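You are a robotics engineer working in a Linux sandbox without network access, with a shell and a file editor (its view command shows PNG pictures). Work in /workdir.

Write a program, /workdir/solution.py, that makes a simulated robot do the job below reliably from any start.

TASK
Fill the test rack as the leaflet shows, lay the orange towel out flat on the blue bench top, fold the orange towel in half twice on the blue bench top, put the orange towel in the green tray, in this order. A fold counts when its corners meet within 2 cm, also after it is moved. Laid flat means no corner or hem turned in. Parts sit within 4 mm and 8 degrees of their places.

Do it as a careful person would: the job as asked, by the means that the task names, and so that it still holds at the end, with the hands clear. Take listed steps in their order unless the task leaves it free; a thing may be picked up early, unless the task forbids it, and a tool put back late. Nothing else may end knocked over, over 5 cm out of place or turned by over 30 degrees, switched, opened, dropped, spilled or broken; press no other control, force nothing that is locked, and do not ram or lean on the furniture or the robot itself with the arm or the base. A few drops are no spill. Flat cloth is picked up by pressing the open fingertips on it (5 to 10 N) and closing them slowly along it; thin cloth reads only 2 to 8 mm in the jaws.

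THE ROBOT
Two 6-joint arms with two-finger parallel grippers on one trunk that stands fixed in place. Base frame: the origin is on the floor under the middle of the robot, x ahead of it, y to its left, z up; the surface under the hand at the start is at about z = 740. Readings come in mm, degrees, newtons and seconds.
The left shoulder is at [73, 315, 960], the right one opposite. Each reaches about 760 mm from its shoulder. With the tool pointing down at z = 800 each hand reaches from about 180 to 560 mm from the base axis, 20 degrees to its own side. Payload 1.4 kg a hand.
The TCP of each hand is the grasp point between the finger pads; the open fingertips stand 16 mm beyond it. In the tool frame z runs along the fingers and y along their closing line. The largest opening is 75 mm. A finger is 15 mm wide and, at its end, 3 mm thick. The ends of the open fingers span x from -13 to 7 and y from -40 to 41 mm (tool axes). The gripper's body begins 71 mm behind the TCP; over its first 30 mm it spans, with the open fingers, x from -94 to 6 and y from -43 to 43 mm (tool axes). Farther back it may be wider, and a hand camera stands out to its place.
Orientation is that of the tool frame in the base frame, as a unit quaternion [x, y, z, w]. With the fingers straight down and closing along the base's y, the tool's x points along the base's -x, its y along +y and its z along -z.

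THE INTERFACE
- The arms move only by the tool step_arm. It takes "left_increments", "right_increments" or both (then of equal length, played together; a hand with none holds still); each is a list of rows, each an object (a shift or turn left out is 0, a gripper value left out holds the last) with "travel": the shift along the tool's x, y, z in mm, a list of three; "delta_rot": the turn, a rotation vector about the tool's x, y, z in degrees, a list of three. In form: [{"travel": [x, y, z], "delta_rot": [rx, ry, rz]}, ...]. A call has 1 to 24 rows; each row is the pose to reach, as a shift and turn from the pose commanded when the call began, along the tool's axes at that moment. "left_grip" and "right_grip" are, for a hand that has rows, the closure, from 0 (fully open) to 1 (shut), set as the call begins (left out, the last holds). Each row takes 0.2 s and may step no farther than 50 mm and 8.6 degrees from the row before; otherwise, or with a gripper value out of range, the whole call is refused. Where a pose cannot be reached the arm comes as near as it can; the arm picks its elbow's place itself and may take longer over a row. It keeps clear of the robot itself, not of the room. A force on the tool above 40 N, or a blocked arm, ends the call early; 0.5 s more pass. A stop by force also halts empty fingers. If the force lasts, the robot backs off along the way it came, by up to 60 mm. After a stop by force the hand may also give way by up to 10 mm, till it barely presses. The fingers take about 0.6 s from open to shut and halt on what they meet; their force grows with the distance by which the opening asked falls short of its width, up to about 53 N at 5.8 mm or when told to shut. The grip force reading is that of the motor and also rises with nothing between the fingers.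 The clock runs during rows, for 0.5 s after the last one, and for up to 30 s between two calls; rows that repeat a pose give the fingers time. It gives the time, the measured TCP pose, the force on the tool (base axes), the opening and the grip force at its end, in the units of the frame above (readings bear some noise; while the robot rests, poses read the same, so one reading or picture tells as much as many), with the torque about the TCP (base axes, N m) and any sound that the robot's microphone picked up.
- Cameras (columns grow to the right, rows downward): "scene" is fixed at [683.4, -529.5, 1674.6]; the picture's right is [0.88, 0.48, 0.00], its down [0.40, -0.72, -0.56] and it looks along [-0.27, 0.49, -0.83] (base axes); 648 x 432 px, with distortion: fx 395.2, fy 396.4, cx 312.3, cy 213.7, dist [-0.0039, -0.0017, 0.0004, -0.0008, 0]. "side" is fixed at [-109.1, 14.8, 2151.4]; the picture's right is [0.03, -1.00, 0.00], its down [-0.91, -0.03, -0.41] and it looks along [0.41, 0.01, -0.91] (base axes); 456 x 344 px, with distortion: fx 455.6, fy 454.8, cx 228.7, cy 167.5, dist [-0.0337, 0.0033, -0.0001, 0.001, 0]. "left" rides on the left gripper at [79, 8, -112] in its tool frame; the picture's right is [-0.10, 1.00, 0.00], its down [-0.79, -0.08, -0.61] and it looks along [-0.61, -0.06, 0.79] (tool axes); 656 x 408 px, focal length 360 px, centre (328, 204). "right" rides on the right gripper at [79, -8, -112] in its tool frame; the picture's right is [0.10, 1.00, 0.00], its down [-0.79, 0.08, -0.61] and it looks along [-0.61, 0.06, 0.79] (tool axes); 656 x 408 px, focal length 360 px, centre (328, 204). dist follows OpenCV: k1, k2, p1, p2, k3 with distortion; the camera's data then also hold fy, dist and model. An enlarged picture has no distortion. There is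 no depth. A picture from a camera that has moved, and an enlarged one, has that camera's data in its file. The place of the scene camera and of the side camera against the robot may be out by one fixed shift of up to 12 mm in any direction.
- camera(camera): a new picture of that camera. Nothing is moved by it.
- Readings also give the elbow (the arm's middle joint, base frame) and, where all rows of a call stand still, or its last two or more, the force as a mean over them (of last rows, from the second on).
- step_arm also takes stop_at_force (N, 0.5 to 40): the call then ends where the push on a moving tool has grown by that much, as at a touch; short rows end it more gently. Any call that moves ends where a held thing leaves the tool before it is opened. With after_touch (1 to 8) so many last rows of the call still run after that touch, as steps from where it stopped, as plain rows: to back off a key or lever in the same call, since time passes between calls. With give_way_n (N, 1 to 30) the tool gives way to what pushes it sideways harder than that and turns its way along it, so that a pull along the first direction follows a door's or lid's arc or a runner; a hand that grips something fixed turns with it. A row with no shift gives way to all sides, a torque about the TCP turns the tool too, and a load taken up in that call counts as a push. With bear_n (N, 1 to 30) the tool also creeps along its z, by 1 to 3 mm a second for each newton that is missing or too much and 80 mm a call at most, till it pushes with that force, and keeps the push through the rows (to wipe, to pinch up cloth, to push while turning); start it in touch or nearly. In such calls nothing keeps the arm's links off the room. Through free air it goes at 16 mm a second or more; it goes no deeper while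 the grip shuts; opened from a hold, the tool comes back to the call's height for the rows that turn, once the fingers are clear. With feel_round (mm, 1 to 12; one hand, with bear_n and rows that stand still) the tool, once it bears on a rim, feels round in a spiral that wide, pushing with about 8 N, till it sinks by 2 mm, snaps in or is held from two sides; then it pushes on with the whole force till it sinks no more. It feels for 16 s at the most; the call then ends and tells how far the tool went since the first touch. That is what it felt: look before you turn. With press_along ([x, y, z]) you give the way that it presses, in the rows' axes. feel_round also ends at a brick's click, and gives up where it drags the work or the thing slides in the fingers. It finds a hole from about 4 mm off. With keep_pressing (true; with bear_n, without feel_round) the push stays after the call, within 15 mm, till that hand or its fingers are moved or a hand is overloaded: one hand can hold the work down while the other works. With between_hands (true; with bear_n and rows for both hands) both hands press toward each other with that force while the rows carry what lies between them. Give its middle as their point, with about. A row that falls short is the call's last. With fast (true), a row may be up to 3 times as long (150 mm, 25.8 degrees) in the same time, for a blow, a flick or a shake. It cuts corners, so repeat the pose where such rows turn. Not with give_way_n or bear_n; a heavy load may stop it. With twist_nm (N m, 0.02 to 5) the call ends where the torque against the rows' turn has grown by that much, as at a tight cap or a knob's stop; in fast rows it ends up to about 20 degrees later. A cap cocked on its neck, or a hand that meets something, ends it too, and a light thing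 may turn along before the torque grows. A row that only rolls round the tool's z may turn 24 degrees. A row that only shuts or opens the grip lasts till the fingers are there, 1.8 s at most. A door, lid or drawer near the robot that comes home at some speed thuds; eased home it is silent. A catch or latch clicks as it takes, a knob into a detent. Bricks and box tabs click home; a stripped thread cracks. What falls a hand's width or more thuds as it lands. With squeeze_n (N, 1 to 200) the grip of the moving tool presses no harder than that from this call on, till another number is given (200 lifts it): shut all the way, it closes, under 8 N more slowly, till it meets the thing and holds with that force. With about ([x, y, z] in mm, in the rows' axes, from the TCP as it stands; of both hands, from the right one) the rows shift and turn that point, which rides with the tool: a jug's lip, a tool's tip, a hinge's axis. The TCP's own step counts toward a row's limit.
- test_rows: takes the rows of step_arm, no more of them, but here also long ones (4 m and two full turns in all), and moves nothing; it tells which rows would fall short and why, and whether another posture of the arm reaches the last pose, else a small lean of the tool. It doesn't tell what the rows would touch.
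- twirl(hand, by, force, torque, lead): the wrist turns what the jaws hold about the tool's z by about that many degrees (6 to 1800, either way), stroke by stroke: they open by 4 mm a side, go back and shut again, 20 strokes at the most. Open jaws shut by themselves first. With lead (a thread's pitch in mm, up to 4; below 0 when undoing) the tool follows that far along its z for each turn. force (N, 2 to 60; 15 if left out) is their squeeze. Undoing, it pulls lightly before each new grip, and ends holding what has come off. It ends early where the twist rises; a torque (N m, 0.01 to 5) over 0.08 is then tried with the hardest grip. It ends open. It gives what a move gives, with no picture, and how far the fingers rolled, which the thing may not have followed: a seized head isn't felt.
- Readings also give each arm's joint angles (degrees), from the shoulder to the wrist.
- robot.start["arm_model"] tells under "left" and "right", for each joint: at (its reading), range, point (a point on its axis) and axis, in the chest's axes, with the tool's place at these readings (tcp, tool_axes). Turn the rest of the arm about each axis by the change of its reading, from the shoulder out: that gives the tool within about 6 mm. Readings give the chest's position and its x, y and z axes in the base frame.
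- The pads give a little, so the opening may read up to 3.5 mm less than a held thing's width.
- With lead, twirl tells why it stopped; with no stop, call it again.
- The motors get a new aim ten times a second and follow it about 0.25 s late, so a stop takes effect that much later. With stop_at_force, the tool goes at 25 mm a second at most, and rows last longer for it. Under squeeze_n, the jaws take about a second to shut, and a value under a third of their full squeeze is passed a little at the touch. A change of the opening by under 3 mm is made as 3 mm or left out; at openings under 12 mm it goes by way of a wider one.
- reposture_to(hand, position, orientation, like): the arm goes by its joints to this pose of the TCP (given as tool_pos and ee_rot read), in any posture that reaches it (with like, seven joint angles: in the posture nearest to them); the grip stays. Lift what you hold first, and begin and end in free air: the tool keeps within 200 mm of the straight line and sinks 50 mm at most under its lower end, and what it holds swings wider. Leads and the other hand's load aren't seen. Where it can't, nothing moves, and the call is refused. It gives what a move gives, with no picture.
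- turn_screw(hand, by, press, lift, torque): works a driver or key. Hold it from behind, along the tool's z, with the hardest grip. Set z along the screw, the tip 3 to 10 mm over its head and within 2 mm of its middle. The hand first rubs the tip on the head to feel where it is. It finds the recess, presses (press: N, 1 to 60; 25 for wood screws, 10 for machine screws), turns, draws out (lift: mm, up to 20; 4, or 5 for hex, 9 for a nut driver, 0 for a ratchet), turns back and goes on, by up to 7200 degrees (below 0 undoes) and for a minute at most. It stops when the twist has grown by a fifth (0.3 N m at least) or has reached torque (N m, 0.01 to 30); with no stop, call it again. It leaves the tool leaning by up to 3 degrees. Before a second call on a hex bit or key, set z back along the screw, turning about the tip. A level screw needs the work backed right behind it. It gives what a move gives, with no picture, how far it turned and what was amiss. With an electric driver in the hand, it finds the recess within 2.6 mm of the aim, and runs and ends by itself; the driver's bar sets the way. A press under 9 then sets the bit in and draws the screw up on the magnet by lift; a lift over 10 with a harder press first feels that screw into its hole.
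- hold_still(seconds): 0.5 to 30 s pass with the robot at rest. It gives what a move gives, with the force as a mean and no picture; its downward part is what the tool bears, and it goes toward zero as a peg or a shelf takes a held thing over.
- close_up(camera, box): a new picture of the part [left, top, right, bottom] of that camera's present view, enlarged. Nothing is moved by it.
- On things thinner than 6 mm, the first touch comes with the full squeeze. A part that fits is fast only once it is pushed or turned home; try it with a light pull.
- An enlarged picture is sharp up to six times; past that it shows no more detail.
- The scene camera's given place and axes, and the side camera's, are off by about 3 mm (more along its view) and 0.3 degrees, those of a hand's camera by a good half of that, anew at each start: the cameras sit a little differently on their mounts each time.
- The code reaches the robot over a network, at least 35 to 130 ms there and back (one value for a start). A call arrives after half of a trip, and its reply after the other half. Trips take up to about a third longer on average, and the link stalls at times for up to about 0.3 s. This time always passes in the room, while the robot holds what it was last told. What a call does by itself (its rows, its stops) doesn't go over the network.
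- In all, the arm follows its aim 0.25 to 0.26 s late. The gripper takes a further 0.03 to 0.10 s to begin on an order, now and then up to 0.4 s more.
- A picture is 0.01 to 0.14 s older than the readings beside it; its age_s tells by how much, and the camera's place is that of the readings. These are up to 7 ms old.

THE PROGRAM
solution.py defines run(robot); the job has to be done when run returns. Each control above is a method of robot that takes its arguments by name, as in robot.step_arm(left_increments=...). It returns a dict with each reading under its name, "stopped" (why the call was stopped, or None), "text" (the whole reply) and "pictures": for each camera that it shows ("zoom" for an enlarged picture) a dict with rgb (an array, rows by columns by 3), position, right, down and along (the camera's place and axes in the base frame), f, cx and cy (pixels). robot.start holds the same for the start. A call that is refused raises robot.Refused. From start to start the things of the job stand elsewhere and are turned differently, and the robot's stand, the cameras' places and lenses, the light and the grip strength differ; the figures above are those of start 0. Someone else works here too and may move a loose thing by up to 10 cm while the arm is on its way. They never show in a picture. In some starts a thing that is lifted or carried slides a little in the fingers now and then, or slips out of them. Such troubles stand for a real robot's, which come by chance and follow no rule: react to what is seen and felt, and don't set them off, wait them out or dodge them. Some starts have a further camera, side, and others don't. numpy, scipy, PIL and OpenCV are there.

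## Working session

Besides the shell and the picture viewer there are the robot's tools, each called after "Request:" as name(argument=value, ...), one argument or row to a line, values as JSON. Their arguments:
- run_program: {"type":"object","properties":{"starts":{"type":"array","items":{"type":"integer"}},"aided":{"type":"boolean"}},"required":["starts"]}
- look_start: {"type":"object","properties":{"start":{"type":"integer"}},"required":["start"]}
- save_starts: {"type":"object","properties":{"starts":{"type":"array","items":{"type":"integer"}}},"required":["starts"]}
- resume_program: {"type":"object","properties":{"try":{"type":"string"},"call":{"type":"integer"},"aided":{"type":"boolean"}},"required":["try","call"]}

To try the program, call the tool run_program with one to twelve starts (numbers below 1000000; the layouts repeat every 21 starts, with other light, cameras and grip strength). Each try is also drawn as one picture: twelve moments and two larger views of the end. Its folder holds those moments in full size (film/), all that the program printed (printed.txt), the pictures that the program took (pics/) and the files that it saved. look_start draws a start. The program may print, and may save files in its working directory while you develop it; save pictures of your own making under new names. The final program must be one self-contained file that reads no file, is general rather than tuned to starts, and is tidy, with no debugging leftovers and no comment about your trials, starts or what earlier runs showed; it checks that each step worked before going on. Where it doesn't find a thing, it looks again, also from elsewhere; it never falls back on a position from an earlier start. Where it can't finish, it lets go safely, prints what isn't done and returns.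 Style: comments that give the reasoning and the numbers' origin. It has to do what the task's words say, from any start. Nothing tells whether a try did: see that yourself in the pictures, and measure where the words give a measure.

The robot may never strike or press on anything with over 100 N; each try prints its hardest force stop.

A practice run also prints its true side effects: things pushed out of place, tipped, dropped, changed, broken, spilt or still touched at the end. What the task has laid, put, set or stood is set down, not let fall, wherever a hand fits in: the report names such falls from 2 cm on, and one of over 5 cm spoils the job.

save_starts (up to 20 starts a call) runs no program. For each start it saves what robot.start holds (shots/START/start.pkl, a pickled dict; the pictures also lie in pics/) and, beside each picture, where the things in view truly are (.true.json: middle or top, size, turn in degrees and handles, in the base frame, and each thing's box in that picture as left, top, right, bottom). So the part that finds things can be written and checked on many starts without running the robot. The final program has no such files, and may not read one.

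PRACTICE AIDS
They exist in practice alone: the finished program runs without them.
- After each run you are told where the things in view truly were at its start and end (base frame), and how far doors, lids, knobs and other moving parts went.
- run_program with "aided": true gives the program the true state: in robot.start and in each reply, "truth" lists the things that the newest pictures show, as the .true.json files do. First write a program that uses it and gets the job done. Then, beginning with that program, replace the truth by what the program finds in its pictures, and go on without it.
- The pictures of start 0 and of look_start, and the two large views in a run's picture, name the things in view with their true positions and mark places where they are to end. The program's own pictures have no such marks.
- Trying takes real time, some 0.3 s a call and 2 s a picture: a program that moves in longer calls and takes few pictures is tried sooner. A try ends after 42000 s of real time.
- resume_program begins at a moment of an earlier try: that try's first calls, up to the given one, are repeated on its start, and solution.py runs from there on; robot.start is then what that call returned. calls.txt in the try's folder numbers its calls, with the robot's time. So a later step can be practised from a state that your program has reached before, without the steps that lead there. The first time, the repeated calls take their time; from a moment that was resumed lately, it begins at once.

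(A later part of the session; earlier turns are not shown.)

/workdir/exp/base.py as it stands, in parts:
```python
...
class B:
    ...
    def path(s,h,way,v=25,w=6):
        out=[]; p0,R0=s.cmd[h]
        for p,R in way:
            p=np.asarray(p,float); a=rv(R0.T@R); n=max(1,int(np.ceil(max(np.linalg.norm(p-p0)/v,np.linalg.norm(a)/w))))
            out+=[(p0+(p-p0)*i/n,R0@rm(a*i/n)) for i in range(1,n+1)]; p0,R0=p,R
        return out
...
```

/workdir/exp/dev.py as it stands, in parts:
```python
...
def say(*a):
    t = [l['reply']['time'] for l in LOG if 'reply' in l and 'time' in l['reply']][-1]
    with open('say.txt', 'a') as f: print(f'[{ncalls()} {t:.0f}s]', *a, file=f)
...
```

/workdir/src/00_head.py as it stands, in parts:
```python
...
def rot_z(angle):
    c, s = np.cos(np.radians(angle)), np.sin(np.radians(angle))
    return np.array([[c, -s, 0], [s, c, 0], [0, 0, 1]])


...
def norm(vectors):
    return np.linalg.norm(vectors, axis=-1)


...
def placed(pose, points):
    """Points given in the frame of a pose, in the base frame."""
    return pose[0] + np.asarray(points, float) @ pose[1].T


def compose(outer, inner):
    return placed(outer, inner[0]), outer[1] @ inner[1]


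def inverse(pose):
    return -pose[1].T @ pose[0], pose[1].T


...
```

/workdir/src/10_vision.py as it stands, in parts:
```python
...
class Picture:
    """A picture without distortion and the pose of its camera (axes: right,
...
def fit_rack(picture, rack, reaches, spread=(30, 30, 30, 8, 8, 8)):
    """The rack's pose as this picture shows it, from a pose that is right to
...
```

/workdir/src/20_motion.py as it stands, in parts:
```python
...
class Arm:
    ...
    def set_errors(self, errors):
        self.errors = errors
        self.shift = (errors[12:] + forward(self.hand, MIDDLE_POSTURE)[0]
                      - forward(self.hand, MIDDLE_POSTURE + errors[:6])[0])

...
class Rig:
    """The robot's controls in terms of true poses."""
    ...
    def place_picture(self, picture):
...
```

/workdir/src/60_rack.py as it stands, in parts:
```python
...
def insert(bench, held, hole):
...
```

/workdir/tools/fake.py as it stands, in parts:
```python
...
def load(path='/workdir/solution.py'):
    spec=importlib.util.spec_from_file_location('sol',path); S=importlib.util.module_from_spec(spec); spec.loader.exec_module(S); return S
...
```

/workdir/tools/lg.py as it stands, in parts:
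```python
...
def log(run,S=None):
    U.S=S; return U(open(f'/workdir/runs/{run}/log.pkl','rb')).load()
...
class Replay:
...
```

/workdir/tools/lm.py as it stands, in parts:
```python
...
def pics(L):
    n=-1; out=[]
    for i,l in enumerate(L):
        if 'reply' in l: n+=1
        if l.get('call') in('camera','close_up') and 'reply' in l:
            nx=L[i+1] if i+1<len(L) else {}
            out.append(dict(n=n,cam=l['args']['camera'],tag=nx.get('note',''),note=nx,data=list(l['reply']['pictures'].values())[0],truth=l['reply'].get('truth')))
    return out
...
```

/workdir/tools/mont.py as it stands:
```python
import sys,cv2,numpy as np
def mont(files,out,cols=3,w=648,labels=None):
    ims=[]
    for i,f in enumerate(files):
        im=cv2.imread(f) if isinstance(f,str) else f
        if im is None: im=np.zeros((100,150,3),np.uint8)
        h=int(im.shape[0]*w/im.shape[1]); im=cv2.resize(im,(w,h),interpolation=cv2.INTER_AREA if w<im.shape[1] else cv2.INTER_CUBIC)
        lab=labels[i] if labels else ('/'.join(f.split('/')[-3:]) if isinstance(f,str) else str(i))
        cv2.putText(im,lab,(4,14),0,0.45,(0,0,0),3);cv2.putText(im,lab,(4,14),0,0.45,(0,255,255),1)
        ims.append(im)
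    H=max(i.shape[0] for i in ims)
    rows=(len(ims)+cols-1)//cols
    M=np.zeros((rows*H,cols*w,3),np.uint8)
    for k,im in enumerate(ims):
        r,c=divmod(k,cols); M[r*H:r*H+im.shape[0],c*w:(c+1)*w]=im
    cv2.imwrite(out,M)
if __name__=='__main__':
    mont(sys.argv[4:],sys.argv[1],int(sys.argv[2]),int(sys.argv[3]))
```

```bash
cd /workdir && cat runs/008_start0/say.txt; echo; cat runs/008_start2/say.txt
```

```text
[33 58s] rack [ 346.4 -331.7  768. ] [-0.1  0.3 -0.2 -3.1  1.4 -2.5 -0.9 -1.2 -0.2  0.1  0.1 -0.  -0.7  0.9 -1.1] [ 0.2 -0.3 -0.  -0.7 -2.2 -1.4  0.5  2.  -2.8 -0.1 -0.  -0.1  2.4 -2.1  0.4]
[38 70s] items [('blue bottle', [387.0, 315.0]), ('green bottle', [392.0, 372.0]), ('vial', [495.0, 120.0]), ('red bottle', [319.0, 422.0]), ('vial', [423.0, 517.0]), ('vial', [281.0, 207.0]), ('cup', [355.0, 110.0])] leaflet [ 675. -305.  740. 1200.  200. 1010.] tray [[ 430. -485.  740.]
 [ 635. -220.  770.]]
[42 77s] pick left blue bottle miss [ 0.5 -3.4  0.5] w 23.8 open 46 yaw 0
[45 82s] held left blue bottle q 0.91 d [ 1.3 -0.1 -0.9] [0.2 0.2 0. ]
[46 84s] stood [360.   0. 740.] [0.4 0.3 2.5]
[53 102s] pick right blue bottle miss [-1.8  0.4  1. ] w 24.0 open 46 yaw -60
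[56 108s] held right blue bottle q 0.87 d [-0.5  0.1 -2.8] [-0.  -0.4 -0. ]
[56 108s] over blue bottle yaw 0 good 194 rack [ 0.5 -0.5  0.7] foot [-0.9  1.4  9.2] [ 0.  -0.2  0.3]
[58 110s] held right blue bottle q 0.83 d [-0.2  0.   0.4] [-0.   0.1  0. ]
[58 110s] over blue bottle yaw 0 good 197 rack [ 0.3 -0.6  0.1] foot [-1.6  0.1  5.6] [ 0.1 -0.   0.3]
[60 111s] held right blue bottle q 0.82 d [ 0.  0. -0.] [-0.  0.  0.]
[60 111s] over blue bottle yaw 0 good 191 rack [ 0.4 -0.7  0.3] foot [-0.7  0.1  3.5] [0.1 0.1 0.2]
[61 113s] down depth 13.6 [  0.1  -0.5 -17.1] F [-0.4  1.1  1.3]
[62 115s] home depth 21.7 F [-0.5  2.2  9.6]
[71 130s] pick left green bottle miss [-1.4 -1.4 -1.4] w 23.8 open 46 yaw 60
[75 138s] held left green bottle q 0.91 d [-0.  -0.1 -0.7] [0.2 0.  0. ]
[76 141s] stood [360.   0. 740.] [ 0.7 -2.5  2.1]
[83 158s] pick right green bottle miss [ 0.  -0.9  0.8] w 23.8 open 46 yaw -60
[86 164s] held right green bottle q 0.71 d [-13.7   1.3  29.5] [ 0.8 10.1  0. ]
[86 164s] over green bottle yaw -45 good 175 rack [0.4 0.  0.3] foot [  9.9 -13.3 -22.5] [  2.5   9.5 -45.2]
[88 165s] held right green bottle q 0.66 d [-0.4 -0.3  0.9] [0.7 0.2 0. ]
[88 165s] over green bottle yaw -45 good 191 rack [0.3 0.8 0.6] foot [ 3.4 -2.7 11.9] [  2.4   8.7 -45. ]
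[90 166s] held right green bottle q 0.67 d [ 0.7 -0.1 -1.6] [ 0.4 -0.3  0. ]
[90 166s] over green bottle yaw -45 good 195 rack [0.3 0.8 0.5] foot [-2.   1.   6.1] [  1.7   9.  -45.1]
[91 169s] down depth 13.9 [  1.7   0.1 -20.1] F [-0.6 -1.2  3. ]
[92 171s] home depth 30.2 F [-0.1 -2.   4.7]
[101 185s] pick left red bottle miss [ 0.4 -3.7 -0.9] w 23.7 open 46 yaw 60
[105 194s] held left red bottle q 0.92 d [ 0.2 -0.  -1.9] [ 0.1 -0.4  0. ]
[106 196s] stood [360.   0. 740.] [-2.8  1.   2.9]
[113 214s] pick right red bottle miss [-0.7  0.3  0.5] w 24.0 open 46 yaw -60
[116 220s] held right red bottle q 0.86 d [-0.5  0.1 -2.6] [-0.  -0.1  0. ]
[116 220s] over red bottle yaw -45 good 121 rack [0.6 0.3 0.2] foot [ 1.2 -3.6  9.7] [ -0.1  -0.6 -45.3]
[118 221s] held right red bottle q 0.83 d [-0.1 -0.1  0.2] [0.1 0.1 0. ]
[118 221s] over red bottle yaw -45 good 113 rack [0.7 0.6 0.3] foot [-0.2 -0.2  2.7] [ -0.4   0.1 -45.2]
[119 224s] down depth 10.1 [ -1.2   0.5 -12.8] F [0.1 0.  2.5]
[120 226s] home depth 20.8 F [ 0.4 -1.3  7.5]
[129 241s] pick left vial miss [-3.8 -0.2 -1.3] w 19.7 open 42 yaw 34
[132 248s] held left vial q 0.48 d [-3.8  0.2  4.1] [ 0.  -0.4  0. ]
[133 250s] stood [360.   0. 740.] [-3.4  0.5  1.1]
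[140 266s] pick right vial miss [-1.1  2.7  0.6] w 19.7 open 42 yaw -44
[143 272s] held right vial q 0.61 d [-2.5  0.1 -0.8] [ 0.3 -0.3 -0. ]
[143 272s] over vial yaw -0.1391148332623337 good 166 rack [ 0.  -0.5 -0. ] foot [ 3.  -0.2  6.7] [-0.5 -0.8  0.1]
[145 274s] held right vial q 0.61 d [-0.  -0.1  0.1] [0.5 0.1 0. ]
[145 274s] over vial yaw -0.1391148332623337 good 167 rack [0.4 1.2 0.4] foot [ 1.9 -0.5  4.8] [-1.1 -0.8 -0.1]
[147 275s] held right vial q 0.61 d [-0.  -0.1  0. ] [ 0.1  0.  -0. ]
[147 275s] over vial yaw -0.1391148332623337 good 167 rack [0.5 1.5 0.2] foot [-0.1 -0.6  4.6] [-1.2 -0.9 -0.4]
[148 277s] down depth 1.4 [-1.8 -0.1 -6. ] F [-2.1 -1.2 13.2]
[150 294s] feel depth 1.2 [-0.1 -3.5 -5.8] ['the right tool went since the first touch: [1.4, -0.9, -0.1]']
[159 310s] pick left vial miss [-1.6 -4.2 -3.4] w 19.5 open 42 yaw 75
[163 320s] held left vial q 0.59 d [-1.9 -0.2  1.4] [ 0.3 -0.8 -0. ]
[164 322s] stood [360.   0. 740.] [-2.5 -2.2 -0.7]
[171 339s] pick right vial miss [ 0.6 -0.8  0.3] w 19.7 open 42 yaw -45
[174 346s] held right vial q 0.63 d [ 2.5  0.  -0.7] [0.  4.7 0. ]
[174 346s] over vial yaw -0.1391148332623337 good 138 rack [-0.1 -0.5 -0.1] foot [-5.  -1.7  8.1] [-0.3  4.8  0. ]
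[176 347s] held right vial q 0.63 d [-0.6 -0.4  0.3] [ 1.  -0.5 -0. ]
[176 347s] over vial yaw -0.1391148332623337 good 139 rack [ 0.1  0.9 -0. ] foot [-2.7 -2.   3.5] [-1.3  4.6  0. ]
[178 348s] held right vial q 0.66 d [-0.   0.2  0.3] [-0.6  0.3  0. ]
[178 348s] over vial yaw -0.1391148332623337 good 136 rack [-0.5  0.9 -0.1] foot [-2.1 -0.7  2.3] [-0.7  5.   0. ]
[179 351s] down depth 11.5 [  0.4   0.4 -13.8] F [-0.5 -1.8  2.2]
[180 353s] home depth 22.9 F [-0.4 -0.5  9.9]
[189 368s] pick left vial miss [-1.2 -0.3 -0.1] w 19.5 open 42 yaw 8
[192 376s] held left vial q 0.63 d [-0.5 -0.1  1.1] [-0. -0.  0.]
[193 378s] stood [360.   0. 740.] [-5.  -3.9 -0.1]
[200 395s] pick right vial miss [-0.7 -1.5  2.9] w 19.7 open 42 yaw -46
[203 402s] held right vial q 0.56 d [-2.   0.4 -0.2] [-0.3 -0.4  0. ]
[203 402s] over vial yaw -0.1391148332623337 good 95 rack [-0.3 -0.9 -0.3] foot [3.  0.6 7.8] [ 0.3 -0.5 -0.1]
[205 403s] held right vial q 0.52 d [-0.3  0.1  0.7] [0.5 0.2 0. ]
[205 403s] over vial yaw -0.1391148332623337 good 92 rack [-0.7 -1.1  0.5] foot [3.9 1.1 6.9] [-0.7 -0.1 -0.8]
[207 404s] held right vial q 0.52 d [-0.  -0.   0.1] [0.3 0.1 0. ]
[207 404s] over vial yaw -0.1391148332623337 good 88 rack [-0.6 -1.1  0.5] foot [1.6 0.9 5.1] [-0.9 -0.5 -0.8]
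[208 407s] down depth 2.2 [-3.1  0.3 -7.3] F [-0.1  1.9 14.2]
[210 424s] feel depth 1.7 [-4.3 -1.6 -6.7] ['the right tool went since the first touch: [-1.1, -1.5, 0.2]']
[218 436s] pick right cup miss [-0.8  0.2  0.5] w 33.0 open 56 yaw -45
[221 444s] held right cup q 0.69 d [-0.6  0.3 -7.4] [-0.7 -5.7 -0. ]
[221 444s] over cup yaw -60 good 57 rack [-0.2 -0.3  1.1] foot [-0.9 -1.5 12.3] [ -3.1  -5.3 -60.2]
[223 445s] held right cup q 0.67 d [ 0.4 -0.1 -1.5] [-0.  -1.2  0. ]
[223 445s] over cup yaw -60 good 62 rack [-0.   0.2  0.6] foot [-3.4 -0.   6.3] [ -4.2  -5.2 -60.3]
[225 446s] held right cup q 0.65 d [ 0.1 -0.  -0.4] [ 0.  -0.3  0. ]
[225 446s] over cup yaw -60 good 56 rack [0.3 0.  1.1] foot [-3.4  0.2  6. ] [ -4.2  -5.3 -60.3]
[226 448s] down depth 11.0 [  2.4  -0.6 -17. ] F [-0.2 -1.8  2.2]
[227 450s] home depth 15.9 F [-1.7 -1.3 15.8]

[33 59s] rack [ 293.8 -183.1  768. ] [ 0.2  0.3  0.1 -1.2 -0.3  0.1  0.4  0.2 -0.5  0.1  0.2  0.  -1.7 -0.  -1.6] [-0.4  0.1 -0.2 -2.1  1.7 -0.9 -0.8  0.2  1.1 -0.1 -0.  -0.   1.1 -0.9 -2.6]
[50 95s] items [('blue bottle', [343.0, 179.0]), ('vial', [315.0, 672.0]), ('green bottle', [327.0, 466.0]), ('red bottle', [273.0, 427.0]), ('vial', [289.0, 317.0]), ('vial', [250.0, 544.0]), ('cup', [349.0, 570.0])] leaflet [ 630. -110.  740. 1200.  380. 1010.] tray [[ 375. -335.  740.]
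 [ 585.  -75.  770.]]
[54 103s] pick left blue bottle miss [-2.8  1.6 -0.3] w 23.5 open 46 yaw 15
[57 109s] held left blue bottle q 0.9 d [ 0.9 -0.1 -0.4] [ 0.3 -0.4  0. ]
[58 111s] stood [320.   0. 740.] [-2.6  2.4  1.2]
[65 127s] pick right blue bottle miss [1.4 0.5 0.1] w 24.1 open 46 yaw -60
[68 133s] held right blue bottle q 0.98 d [ 0.9 -1.  -3.5] [ 0.1 -0.1  0. ]
[68 133s] over blue bottle yaw 0 good 181 rack [-0.4  0.6  0.5] foot [-0.8 -3.3  9.2] [-0.6 -0.5  0.4]
[70 134s] held right blue bottle q 0.92 d [-0.1  0.   0.2] [-0.   0.1 -0. ]
[70 134s] over blue bottle yaw 0 good 175 rack [-1.1  2.4  0.3] foot [ 1.5 -1.3  4.9] [-0.5 -0.4  0.4]
[72 136s] held right blue bottle q 0.96 d [ 0.2 -0.1 -0.5] [ 0.1 -0.2 -0. ]
[72 136s] over blue bottle yaw 0 good 173 rack [-1.5  2.1  0.5] foot [-1.   0.9  3.4] [-0.6 -0.6  0.4]
[73 138s] down depth 11.3 [  0.4  -0.2 -14.7] F [0.  0.2 2.7]
[74 140s] home depth 19.8 F [-0.8 -0.3  8.8]
[83 155s] pick left green bottle miss [-0.3 -1.7  0.1] w 23.8 open 46 yaw 60
[87 165s] held left green bottle q 0.94 d [-0.4  0.3 -0.1] [-0.2 -0.   0. ]
[88 167s] stood [320.   0. 740.] [-3.9 -0.   1. ]
[95 185s] pick right green bottle miss [-0.4 -0.2  1.5] w 23.8 open 46 yaw -60
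[98 190s] held right green bottle q 0.88 d [ 2.7 -1.1 -4.4] [ 0.2 -1.3  0. ]
[98 190s] over green bottle yaw -45 good 183 rack [-0.2  0.8  0.2] foot [-2.8  1.2 12. ] [ -0.3  -1.  -44.6]
[100 192s] held right green bottle q 0.89 d [-0.4  0.3  1. ] [-0.3  0.2 -0. ]
[100 192s] over green bottle yaw -45 good 177 rack [0.  1.1 0. ] foot [-4.2 -1.6  2.2] [ -0.7  -0.1 -44.4]
[102 193s] held right green bottle q 0.81 d [-0.   0.   0.2] [-0.   0.1 -0. ]
[102 193s] over green bottle yaw -45 good 177 rack [-0.9  1.3  0.3] foot [1.1 0.2 3.4] [ -0.6  -0.2 -44.2]
[103 195s] down depth 12.8 [ -0.5   0.4 -16.2] F [-0.7  0.2  2.7]
[104 197s] home depth 20.5 F [-0.3 -0.8 10.6]
[113 212s] pick left red bottle miss [-0.9 -0.2 -0.8] w 24.1 open 46 yaw 60
[117 222s] held left red bottle q 0.94 d [ 0.6 -0.  -1.1] [ 0.2 -0.6 -0. ]
[118 224s] stood [320.   0. 740.] [-0.6 -4.7  1.7]
[125 241s] pick right red bottle miss [ 1.4 -1.1  1.6] w 23.5 open 46 yaw -60
[128 246s] held right red bottle q 0.94 d [ 1.6 -1.1 -3.8] [ 0.1 -0.5  0. ]
[128 246s] over red bottle yaw -45 good 122 rack [ 0.   0.7 -0.8] foot [-2.1 -4.2 10.1] [ -0.2  -1.  -44.8]
[130 248s] held right red bottle q 0.9 d [-0.4  0.1  1. ] [-0.1  0.3 -0. ]
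[130 248s] over red bottle yaw -45 good 119 rack [-0.   2.  -0.3] foot [ 0.1 -1.3  2.6] [ -0.2  -0.7 -45.3]
[132 249s] held right red bottle q 0.89 d [ 0.1 -0.  -0.2] [ 0.  -0.1 -0. ]
[132 249s] over red bottle yaw -45 good 119 rack [-0.6  2.4 -0.2] foot [ 1.9 -1.   4.5] [ -0.1  -1.  -45.2]
[133 251s] down depth -1.3 [ 0.6  1.6 -3.2] F [-2.  -3.1 14.8]
[135 268s] feel depth -1.1 [ 1.1 -2.7 -3.4] ['the right tool went since the first touch: [0.4, -3.2, -0.2]']
[144 282s] pick left vial miss [-0.4 -1.4 -1.8] w 19.6 open 42 yaw 73
[147 290s] held left vial q 0.63 d [-1.3  0.1  0.9] [-0.3 -1.1 -0. ]
[148 292s] stood [320.   0. 740.] [ 3.1 -1.5  0.4]
[155 309s] pick right vial miss [-3.5 -0.4  1.8] w 19.6 open 42 yaw -44
[158 314s] held right vial q 0.61 d [ 0.  -0.6 -0.7] [ 0.2 -0.9 -0. ]
[158 314s] over vial yaw -0.19517743557094674 good 146 rack [-0.9  0.3  0.2] foot [ 1.  -0.6  7.9] [-0.  -1.3 -0.3]
[160 315s] held right vial q 0.57 d [-0.  -0.1  0. ] [ 0.1  0.  -0. ]
[160 315s] over vial yaw -0.19517743557094674 good 142 rack [-1.6  1.8  0.2] foot [ 0.3 -1.3  4. ] [-0.3 -1.1 -0.6]
[162 317s] held right vial q 0.57 d [-0.1  0.1  0.2] [0.1 0.1 0. ]
[162 317s] over vial yaw -0.19517743557094674 good 143 rack [-1.6  2.3  0.4] foot [1.5 0.4 2.4] [-0.5 -1.1 -1. ]
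[163 319s] down depth 10.7 [ -0.6   0.  -13.1] F [ 0.3 -0.7  2.7]
[164 321s] home depth 23.2 F [-0.6  0.6  8.2]
[173 335s] pick left vial miss [ 0.4 -0.2  1.5] w 19.6 open 42 yaw 42
[176 343s] held left vial q 0.63 d [-0.2 -0.2 -2.4] [ 0.3 -2.3 -0. ]
[177 345s] stood [320.   0. 740.] [-3.  -2.4  2.9]
[184 362s] pick right vial miss [ 0.  -1.   1.2] w 19.6 open 42 yaw -45
[187 368s] held right vial q 0.66 d [-0.4 -0.8 -1.5] [-0.1 -0.9 -0. ]
[187 368s] over vial yaw -0.19517743557094674 good 114 rack [-0.6  0.2 -0.2] foot [-0.  -1.5  9.6] [-0.2 -1.  -0.1]
[189 369s] held right vial q 0.68 d [ 0.  -0.1 -0.1] [ 0.4 -0.1  0. ]
[189 369s] over vial yaw -0.19517743557094674 good 110 rack [-1.5  1.7 -0.3] foot [-0.3 -1.9  4.8] [-0.4 -1.1 -0. ]
[191 370s] held right vial q 0.69 d [ 0.3  0.1 -0.6] [-1.  -0.1 -0. ]
[191 370s] over vial yaw -0.19517743557094674 good 111 rack [-1.1  1.9 -0.1] foot [0.6 0.1 3.8] [ 0.5 -1.4 -0.1]
[192 372s] down depth 12.3 [ -0.8   0.  -16.2] F [ 0.2 -1.2  2.5]
[193 374s] home depth 21.4 F [-0.1 -1.7 11.5]
[204 393s] pick left vial miss [-0.9 -0.3 -0.2] w 19.6 open 42 yaw 108
[208 406s] held left vial q 0.63 d [-0.9 -0.1  0. ] [ 0.1 -1.4 -0. ]
[209 408s] stood [320.   0. 740.] [-2.4 -2.3 -0. ]
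[216 425s] pick right vial miss [-1.8  1.1  0.6] w 19.6 open 42 yaw -45
[219 431s] held right vial q 0.66 d [ 1.1 -0.6 -1.1] [-0.4 -0.8  0. ]
[219 431s] over vial yaw -0.19517743557094674 good 85 rack [-0.   0.3 -0.6] foot [-10.1  -6.2   8.8] [-0.5  1.  -0. ]
[221 432s] held right vial q 0.64 d [-0.1 -0.   0.1] [ 0.1 -0.  -0. ]
[221 432s] over vial yaw -0.19517743557094674 good 81 rack [-0.3  1.7 -0.4] foot [-11.8  -5.5   4.3] [-1.4  3.3  0.1]
[223 433s] held right vial q 0.61 d [ 0.2  0.  -0.5] [ 0.  -0.1 -0. ]
[223 433s] over vial yaw -0.19517743557094674 good 84 rack [-0.4  1.6 -0.1] foot [-11.9  -3.9   5.3] [-2.2  5.6  0.2]
[224 436s] down depth -0.8 [-2.  -0.3 -4.4] F [-1.3 -0.4 14.5]
[226 453s] feel depth -1.2 [ 0.6 -3.3 -4.1] ['the right tool went since the first touch: [1.4, -1.2, 0.2]']
[235 467s] pick left cup miss [ 1.  -0.7  1.4] w 32.5 open 56 yaw 60
[239 477s] held left cup q 0.82 d [-0.5  0.3 -1.5] [-0.1 -3.7  0. ]
[240 480s] stood [320.   0. 740.] [-3.1 -1.8  3.1]
[247 496s] pick right cup miss [-1.8 -1.   1. ] w 33.0 open 56 yaw -60
[250 502s] held right cup q 0.85 d [ 2.5 -1.1 -3.9] [-0.  -4.2  0. ]
[250 502s] over cup yaw -60 good 64 rack [-0.6  1.7 -0.5] foot [-1.5 -2.5 11.5] [ -2.4  -4.3 -60.4]
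[252 503s] held right cup q 0.85 d [-0.   0.1 -0. ] [-0.1 -0.  -0. ]
[252 503s] over cup yaw -60 good 53 rack [-0.6  2.  -0.5] foot [-1.9 -0.5  3.5] [ -2.7  -3.8 -60.1]
[254 504s] held right cup q 0.85 d [-0.  -0.   0.2] [ 0.   0.2 -0. ]
[254 504s] over cup yaw -60 good 56 rack [-0.6  2.  -0.5] foot [-0.3 -0.2  2.9] [ -2.6  -3.4 -60.3]
[255 506s] down depth 11.5 [ -0.3   0.6 -14.4] F [ 0.5 -0.1  2.1]
[256 508s] home depth 20.2 F [-2.1 -2.3 12.9]
```

View /workdir/runs/008_start0/film.png

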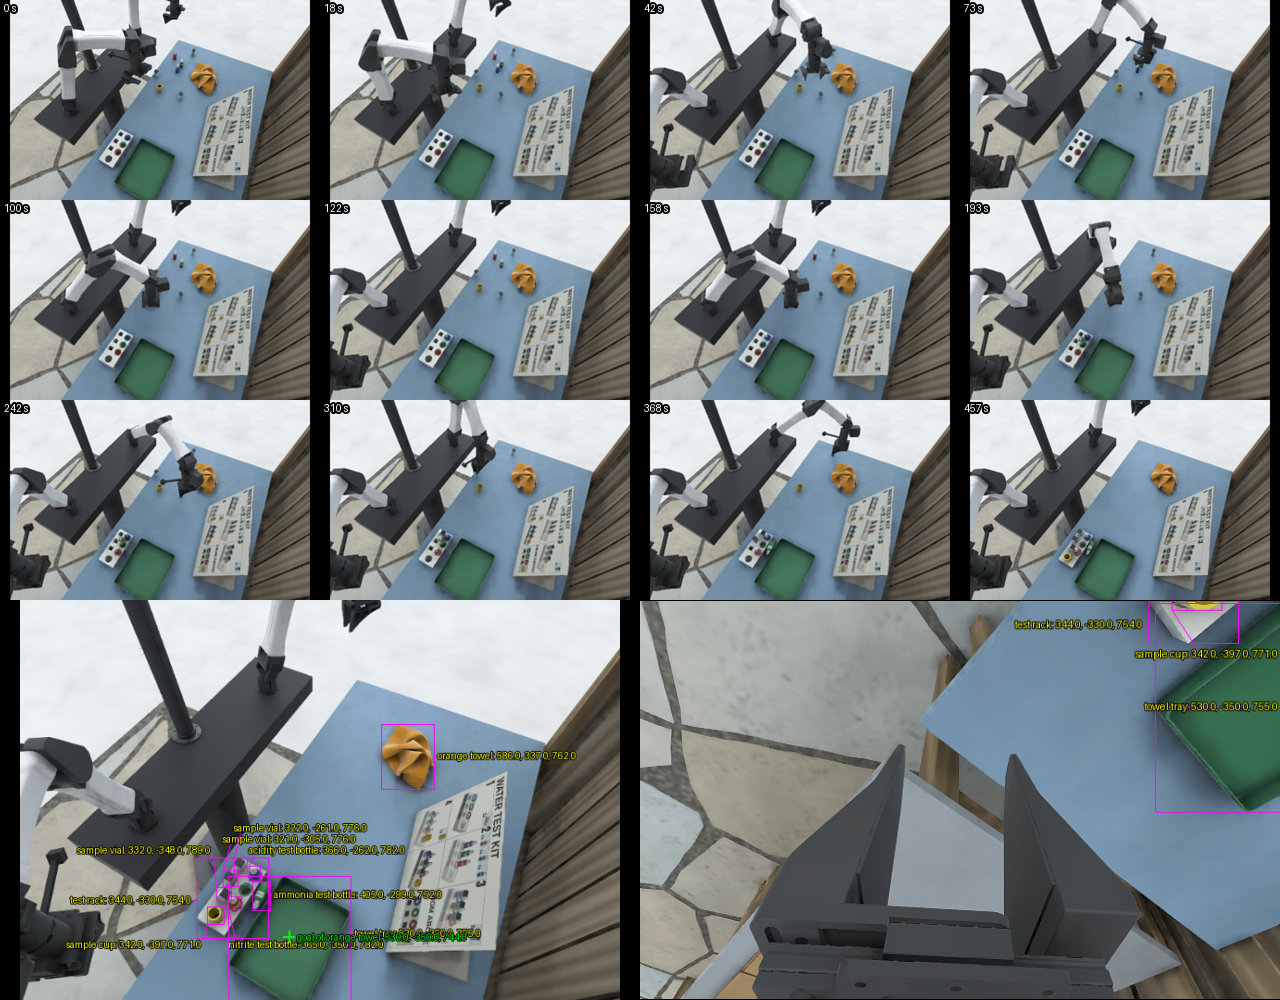

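```bash
cd /workdir && cat tools/lm.py tools/lg.py; python3 tools/lm.py 008_start0 v/a.png 4 400 '(held|home|rim):right' 0 20
```

```text
# lm.py run out cols w regex [first last]: montage of logged pictures, tagged by the note that follows
import sys,re; sys.path.insert(0,'/workdir/tools')
from lg import *
from mont import mont
def pics(L):
    n=-1; out=[]
    for i,l in enumerate(L):
        if 'reply' in l: n+=1
        if l.get('call') in('camera','close_up') and 'reply' in l:
            nx=L[i+1] if i+1<len(L) else {}
            out.append(dict(n=n,cam=l['args']['camera'],tag=nx.get('note',''),note=nx,data=list(l['reply']['pictures'].values())[0],truth=l['reply'].get('truth')))
    return out
if __name__=='__main__':
    P=[]
    for run in sys.argv[1].split(','):
        lo,hi=(int(sys.argv[6]),int(sys.argv[7])) if len(sys.argv)>6 else (0,10**6)
        P+=[dict(p,run=run[4:]) for p in pics(log(run,load())) if re.search(sys.argv[5],p['tag']+':'+p['cam']) and lo<=p['n']<=hi]
    mont([p['data']['rgb'][:,:,::-1].copy() for p in P],sys.argv[2],int(sys.argv[3]),int(sys.argv[4]),[f"{p['run']} {p['n']} {p['tag']}:{p['cam']}" for p in P])
import sys,pickle,re,numpy as np
sys.path.insert(0,'/workdir/tools')
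from fake import load
np.set_printoptions(precision=1,suppress=True,linewidth=200)
class U(pickle.Unpickler):
    def find_class(s,m,n):
        if m in('<run_path>','sol','__main__'): return getattr(U.S,n)
        return super().find_class(m,n)
def log(run,S=None):
    U.S=S; return U(open(f'/workdir/runs/{run}/log.pkl','rb')).load()
def extra(r): return [l for l in r['text'].split('\n') if not re.match(r'(time|left_|right_|chest|taken|right joints|left joints|truth)',l)]
class Done(BaseException): pass
class Replay:
    class Refused(Exception): pass
    def __init__(s,L,stop=10**9):
        s.C=[l for l in L if 'call' in l]; s.start=s.C[0]['reply']; s.k=0; s.stop=stop
    def __getattr__(s,name):
        def f(**k):
            s.k+=1
            if s.k>=len(s.C) or s.k>s.stop: raise Done('end')
            c=s.C[s.k]
            if c['call']!=name: raise Done(f"diverged at {s.k}: {name} vs {c['call']}")
            if 'refused' in c: raise s.Refused(c['refused'])
            return c['reply']
        return f
def aims(L,S):
    "yields (entry, aim poses after call, rows)"
    from scipy.spatial.transform import Rotation as Ro
    aim={}
    for l in L:
        rows={}
        if l.get('call')=='reposture_to' and 'reply' in l: a=l['args']; aim[a['hand']]=(np.array(a['position']),Ro.from_quat(a['orientation']).as_matrix())
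        if l.get('call')=='step_arm' and 'reply' in l:
            for h in ('left','right'):
                if h+'_increments' in l['args'] and h in aim:
                    rows[h]=[aim[h]]+[S.compose(aim[h],(np.array(r['travel']),S.turn(r['delta_rot']))) for r in l['args'][h+'_increments']]; aim[h]=rows[h][-1]
        yield l,dict(aim),rows
def readq(S,r,h):
    from scipy.spatial.transform import Rotation as Ro
    return S.joints_for(h,(np.array(r[h+'_tool_pos']),Ro.from_quat(r[h+'_ee_rot']).as_matrix()))Traceback (most recent call last):
  File "/workdir/tools/lm.py", line 18, in <module>
    mont([p['data']['rgb'][:,:,::-1].copy() for p in P],sys.argv[2],int(sys.argv[3]),int(sys.argv[4]),[f"{p['run']} {p['n']} {p['tag']}:{p['cam']}" for p in P])
    ~~~~^^^^^^^^^^^^^^^^^^^^^^^^^^^^^^^^^^^^^^^^^^^^^^^^^^^^^^^^^^^^^^^^^^^^^^^^^^^^^^^^^^^^^^^^^^^^^^^^^^^^^^^^^^^^^^^^^^^^^^^^^^^^^^^^^^^^^^^^^^^^^^^^^^^^^^^^
  File "/workdir/tools/mont.py", line 11, in mont
    H=max(i.shape[0] for i in ims)
ValueError: max() iterable argument is empty
```

View /workdir/v/a.png

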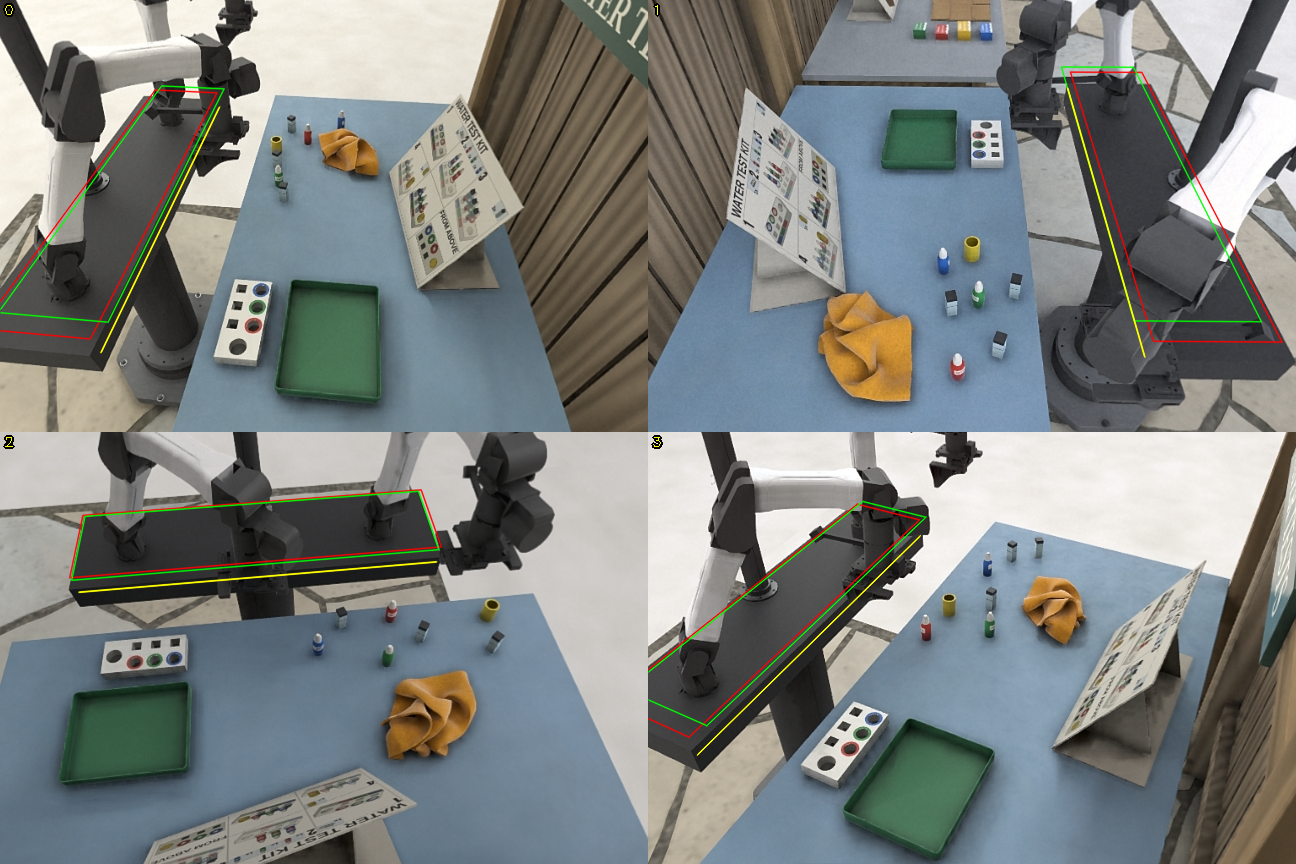

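```bash
cd /workdir && python3 tools/lm.py 008_start0 v/a.png 3 520 '(held|home|rim):right' 80 160
```

```text
(no output)
```

View /workdir/v/a.png

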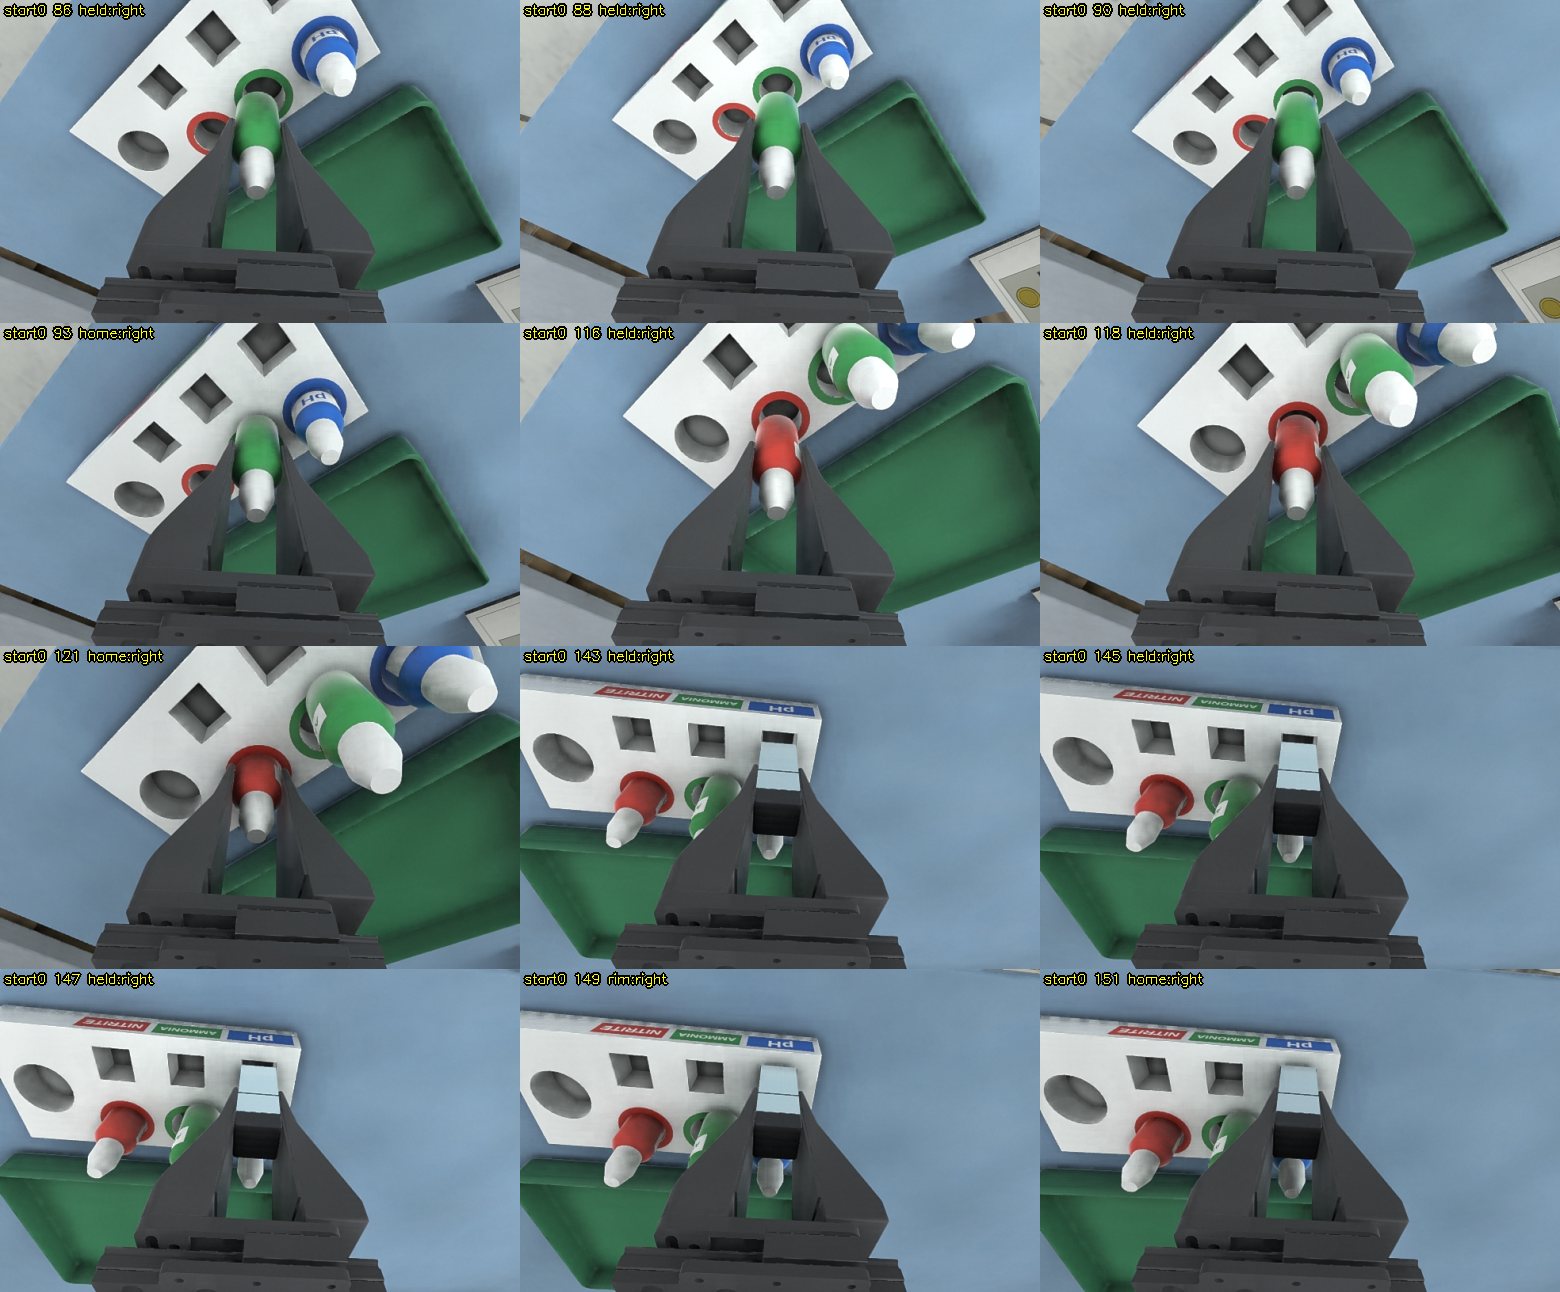

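```bash
cd /workdir && cat > tools/b1.py <<'E'
import sys; sys.path.insert(0,'/workdir/tools')
from lm import *
S=load()
L=log('008_start0',S); P=[p for p in pics(L) if p['tag']=='held']
print(P[1]['truth'])
E
python3 tools/b1.py
```

```text
[{'name': 'acidity test bottle', 'centre': [367.0, -260.0, 812.0], 'size': [25.0, 25.0, 72.0], 'yaw': -114.0, 'tilt': 0, 'foot_top_z': [776.0, 848.0]}, {'name': 'sample vial', 'centre': [426.0, 520.0, 770.0], 'size': [21.0, 21.0, 60.0], 'yaw': -171.0, 'tilt': 0, 'foot_top_z': [740.0, 800.0]}, {'name': 'ammonia test bottle', 'centre': [397.0, 372.0, 776.0], 'size': [25.0, 25.0, 72.0], 'yaw': 100.0, 'tilt': 0, 'foot_top_z': [740.0, 812.0]}, {'name': 'sample vial', 'centre': [285.0, 208.0, 770.0], 'size': [21.0, 21.0, 60.0], 'yaw': -103.0, 'tilt': 0, 'foot_top_z': [740.0, 800.0]}, {'name': 'nitrite test bottle', 'centre': [321.0, 422.0, 776.0], 'size': [25.0, 25.0, 72.0], 'yaw': -164.0, 'tilt': 0, 'foot_top_z': [740.0, 812.0]}, {'name': 'sample vial', 'centre': [501.0, 118.0, 770.0], 'size': [21.0, 21.0, 60.0], 'yaw': 124.0, 'tilt': 0, 'foot_top_z': [740.0, 800.0]}, {'name': 'sample cup', 'centre': [360.0, 111.0, 765.0], 'size': [34.0, 34.0, 50.0], 'yaw': 174.0, 'tilt': 0, 'foot_top_z': [740.0, 790.0]}, {'name': 'orange towel', 'centre': [586.0, 337.0, 762.0], 'corners': [[653.0, 234.0, 743.0], [605.0, 432.0, 753.0], [497.0, 459.0, 757.0], [509.0, 291.0, 753.0]], 'top_z': 816.0, 'own_corners': [[588.0, 374.0, 743.0], [655.0, 268.0, 744.0], [582.0, 230.0, 769.0], [496.0, 429.0, 743.0]], 'lies_open': 0.29}, {'name': 'blue bench top', 'top': [615.0, -10.0, 740.0], 'size': [1280.0, 700.0], 'yaw': -90.0}, {'name': 'green tray', 'top': [530.0, -350.0, 744.0], 'size': [238.0, 188.0], 'yaw': -90.0}, {'name': 'test rack', 'centre': [345.0, -330.0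, 754.0], 'size': [186.0, 86.0, 28.0], 'yaw': -90.0, 'tilt': 0, 'foot_top_z': [740.0, 768.0]}, {'name': 'towel tray', 'centre': [530.0, -350.0, 755.0], 'size': [250.0, 200.0, 30.0], 'yaw': -90.0, 'tilt': 0, 'foot_top_z': [740.0, 770.0]}]
```

```bash
cd /workdir && cat > tools/b1.py <<'E'
import sys; sys.path.insert(0,'/workdir/tools')
from lm import *
S=load()
NAME={'blue bottle':'acidity','green bottle':'ammonia','red bottle':'nitrite','vial':'vial','cup':'cup'}
def cases(run):
    "held pictures of the right hand with true foot in the tool frame"
    S=load(); L=log(run,S); out=[]
    rig=S.Rig(Replay(L))
    first=[p for p in pics(L) if p['cam']=='right'][0]
    errs=[l for l in open(f'/workdir/runs/{run}/say.txt') if ' rack [' in l][0]
    e=[np.array(x.split(),float) for x in re.findall(r'\[([^\]]*)\]',errs)[2:]]
    for a,x in zip(rig.arms.values(),e): a.set_errors(x)
    rig.arms['right'].view.colours
    for p in pics(L):
        if p['tag']!='held' or p['cam']!='right': continue
        arm=rig.arms['right']; kind=[k for k in S.KINDS if k.name==p['note']['kind']][0]; arm.width=kind.width
        pic=rig.place_picture(S.Picture('right',p['data']))
        tr=[t for t in p['truth'] if t['name']=='test rack'][0]
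        rack=(np.array(tr['centre'])+[0,0,14],S.rot_z(tr['yaw']+90))
        fit,good=S.fit_rack(pic,rack,(7,5,2.5,1.2),(6,6,6,2,2,2))
        cam=S.compose(rack,S.compose(S.inverse(fit),pic.pose)); tool=S.compose(cam,S.inverse(p['note']['mount']))
        t=min([t for t in p['truth'] if NAME[kind.name] in t['name']],key=lambda t:S.norm(np.array(t['centre'])-tool[0]))
        mid=S.placed(S.inverse(tool),t['centre'])
        pic.pose=p['note']['mount']
        out.append(dict(n=p['n'],pic=pic,kind=kind,mid=mid,tilt=t['tilt'],before=p['note']['before'],after=p['note']['after'],tool=tool,rack=rack,good=good.sum(),S=S))
    return out
if __name__=='__main__':
  for run in sys.argv[1:]:
    for c in cases(run):
        m=lambda pose:S.placed(pose,[0,0,c['kind'].height/2])
        print(c['n'],c['kind'].name.ljust(13),c['good'],'true',c['mid'],'tilt',c['tilt'],'before',m(c['before'])-c['mid'],'after',m(c['after'])-c['mid'])
E
python3 tools/b1.py 008_start0 008_start2
```

```text
56 blue bottle   194 true [-3.3 -0.6  5.2] tilt 0 before [1.3 0.6 1.7] after [ 1.   0.6 -1.1]
58 blue bottle   197 true [-3.  -0.2  4.9] tilt 0 before [ 0.7  0.2 -0.9] after [ 0.5  0.2 -0.5]
60 blue bottle   191 true [-3. -0.  5.] tilt 0 before [ 0.5  0.1 -0.7] after [ 0.5  0.1 -0.7]
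86 green bottle  175 true [-2.  -0.3  5.4] tilt 0 before [2.5 0.3 1.3] after [-17.6   2.1  31.4]
88 green bottle  191 true [-1.8 -0.3  5.9] tilt 1 before [-17.7   2.1  30.9] after [-18.3   2.2  31.8]
90 green bottle  195 true [-1.  -0.2  5.6] tilt 1 before [-19.1   2.1  32.1] after [-18.2   2.2  30.5]
116 red bottle    121 true [-2.4 -0.3  7.3] tilt 0 before [1.6 0.3 1. ] after [ 1.2  0.4 -1.6]
118 red bottle    114 true [-1.6 -0.4  7.2] tilt 0 before [ 0.3  0.5 -1.4] after [ 0.2  0.5 -1.3]
143 vial          166 true [-2.2  0.2 12.1] tilt 0 before [ 1.6 -0.2  0.9] after [-0.7  0.   0.1]
145 vial          167 true [-1.5  0.1 12.4] tilt 0 before [-1.4  0.1 -0.2] after [-1.5  0.3 -0.1]
147 vial          167 true [-2.2  0.1 11.8] tilt 0 before [-0.8  0.3  0.5] after [-0.8  0.3  0.6]
174 vial          140 true [ 0.5  0.4 13.5] tilt 0 before [ 0.1 -0.4  0.6] after [ 0.2 -0.4  0. ]
176 vial          139 true [ 0.2  0.4 13.1] tilt 1 before [ 0.5 -0.4  0.4] after [ 0.2 -0.3  0.7]
178 vial          135 true [-0.3  0.3 13.3] tilt 1 before [ 0.7 -0.1  0.5] after [ 0.5 -0.2  0.9]
203 vial          92 true [-0.7 -0.  12.9] tilt 0 before [-0.2  0.   0.7] after [-2.   0.3  0.5]
205 vial          94 true [-0.5 -0.8 12.9] tilt 1 before [-2.3  1.1  0.5] after [-2.7  1.4  1.2]
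207 vial          89 true [-0.9 -0.9 13.3] tilt 1 before [-2.3  1.5  0.8] after [-2.4  1.6  0.9]
221 cup           56 true [-1.9 -0.8 11.8] tilt 1 before [1.  0.8 3.2] after [ 2.9  0.8 -4.1]
223 cup           61 true [-1.9 -1.1 11.9] tilt 1 before [ 2.9  1.1 -4.3] after [ 3.8  1.  -5.7]
225 cup           61 true [-2.3 -1.3 12.1] tilt 2 before [ 4.2  1.2 -6. ] after [ 4.5  1.2 -6.3]
68 blue bottle   181 true [ 1.8 -0.7  5.4] tilt 1 before [0.3 0.7 1.2] after [ 1.3 -0.2 -2.2]
70 blue bottle   177 true [ 2.1 -1.4  5.2] tilt 1 before [ 1.   0.4 -2. ] after [ 0.8  0.4 -1.8]
72 blue bottle   173 true [ 1.7 -1.4  5.4] tilt 1 before [ 1.3  0.4 -2. ] after [ 1.6  0.4 -2.5]
98 green bottle  183 true [ 0.7 -1.4  6.5] tilt 0 before [-1.3  1.4  1.1] after [ 2.2  0.4 -3.3]
100 green bottle  176 true [ 0.9 -0.8  6.3] tilt 1 before [ 2.  -0.2 -3.2] after [ 1.4 -0.1 -2.2]
102 green bottle  177 true [ 1.1 -1.   6. ] tilt 1 before [ 1.3  0.2 -1.8] after [ 1.2  0.2 -1.6]
128 red bottle    122 true [ 1.9 -1.4  6.1] tilt 0 before [-0.   1.4  0.7] after [ 1.9  0.3 -3.1]
130 red bottle    120 true [ 1.8 -1.2  5.8] tilt 0 before [ 2.   0.2 -2.8] after [ 1.4  0.2 -1.8]
132 red bottle    119 true [ 2.4 -1.1  6.6] tilt 0 before [ 0.7  0.1 -2.6] after [ 0.8  0.1 -2.8]
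158 vial          145 true [-1.4 -0.6 11.8] tilt 1 before [-1.7  0.6  0.6] after [-1.2  0.1 -0.1]
160 vial          142 true [-2.  -0.4 11.1] tilt 0 before [-0.7 -0.1  0.7] after [-0.7 -0.1  0.7]
162 vial          143 true [-1.2 -1.1 11.5] tilt 0 before [-1.5  0.5  0.3] after [-1.6  0.7  0.5]
187 vial          113 true [ 0.5 -0.6 12.9] tilt 0 before [-0.4  0.6  0.7] after [-0.3 -0.3 -0.7]
189 vial          110 true [ 1.2 -0.5 13. ] tilt 0 before [-0.9 -0.4 -0.8] after [-0.8 -0.3 -1. ]
191 vial          111 true [ 0.3 -1.1 12.5] tilt 0 before [ 0.   0.4 -0.4] after [ 0.3 -0.  -1. ]
219 vial          83 true [ 1.6 -0.7 10.7] tilt 2 before [-2.8  0.7  0.5] after [-1.3 -0.2 -0.6]
221 vial          81 true [ 1.  -1.4 10.6] tilt 5 before [-0.7  0.5 -0.5] after [-0.8  0.5 -0.4]
223 vial          83 true [ 1.1 -1.1 10. ] tilt 7 before [-0.9  0.3  0.2] after [-0.6  0.3 -0.3]
250 cup           63 true [ 0.4 -1.5 16.6] tilt 0 before [-2.1  1.5  1.3] after [ 2.2  0.4 -2.6]
252 cup           52 true [ 0.9 -1.2 16.5] tilt 1 before [ 1.7  0.  -2.5] after [ 1.7  0.1 -2.5]
254 cup           56 true [ 0.9 -0.8 17.3] tilt 1 before [ 1.7 -0.3 -3.3] after [ 1.6 -0.3 -3.1]
```

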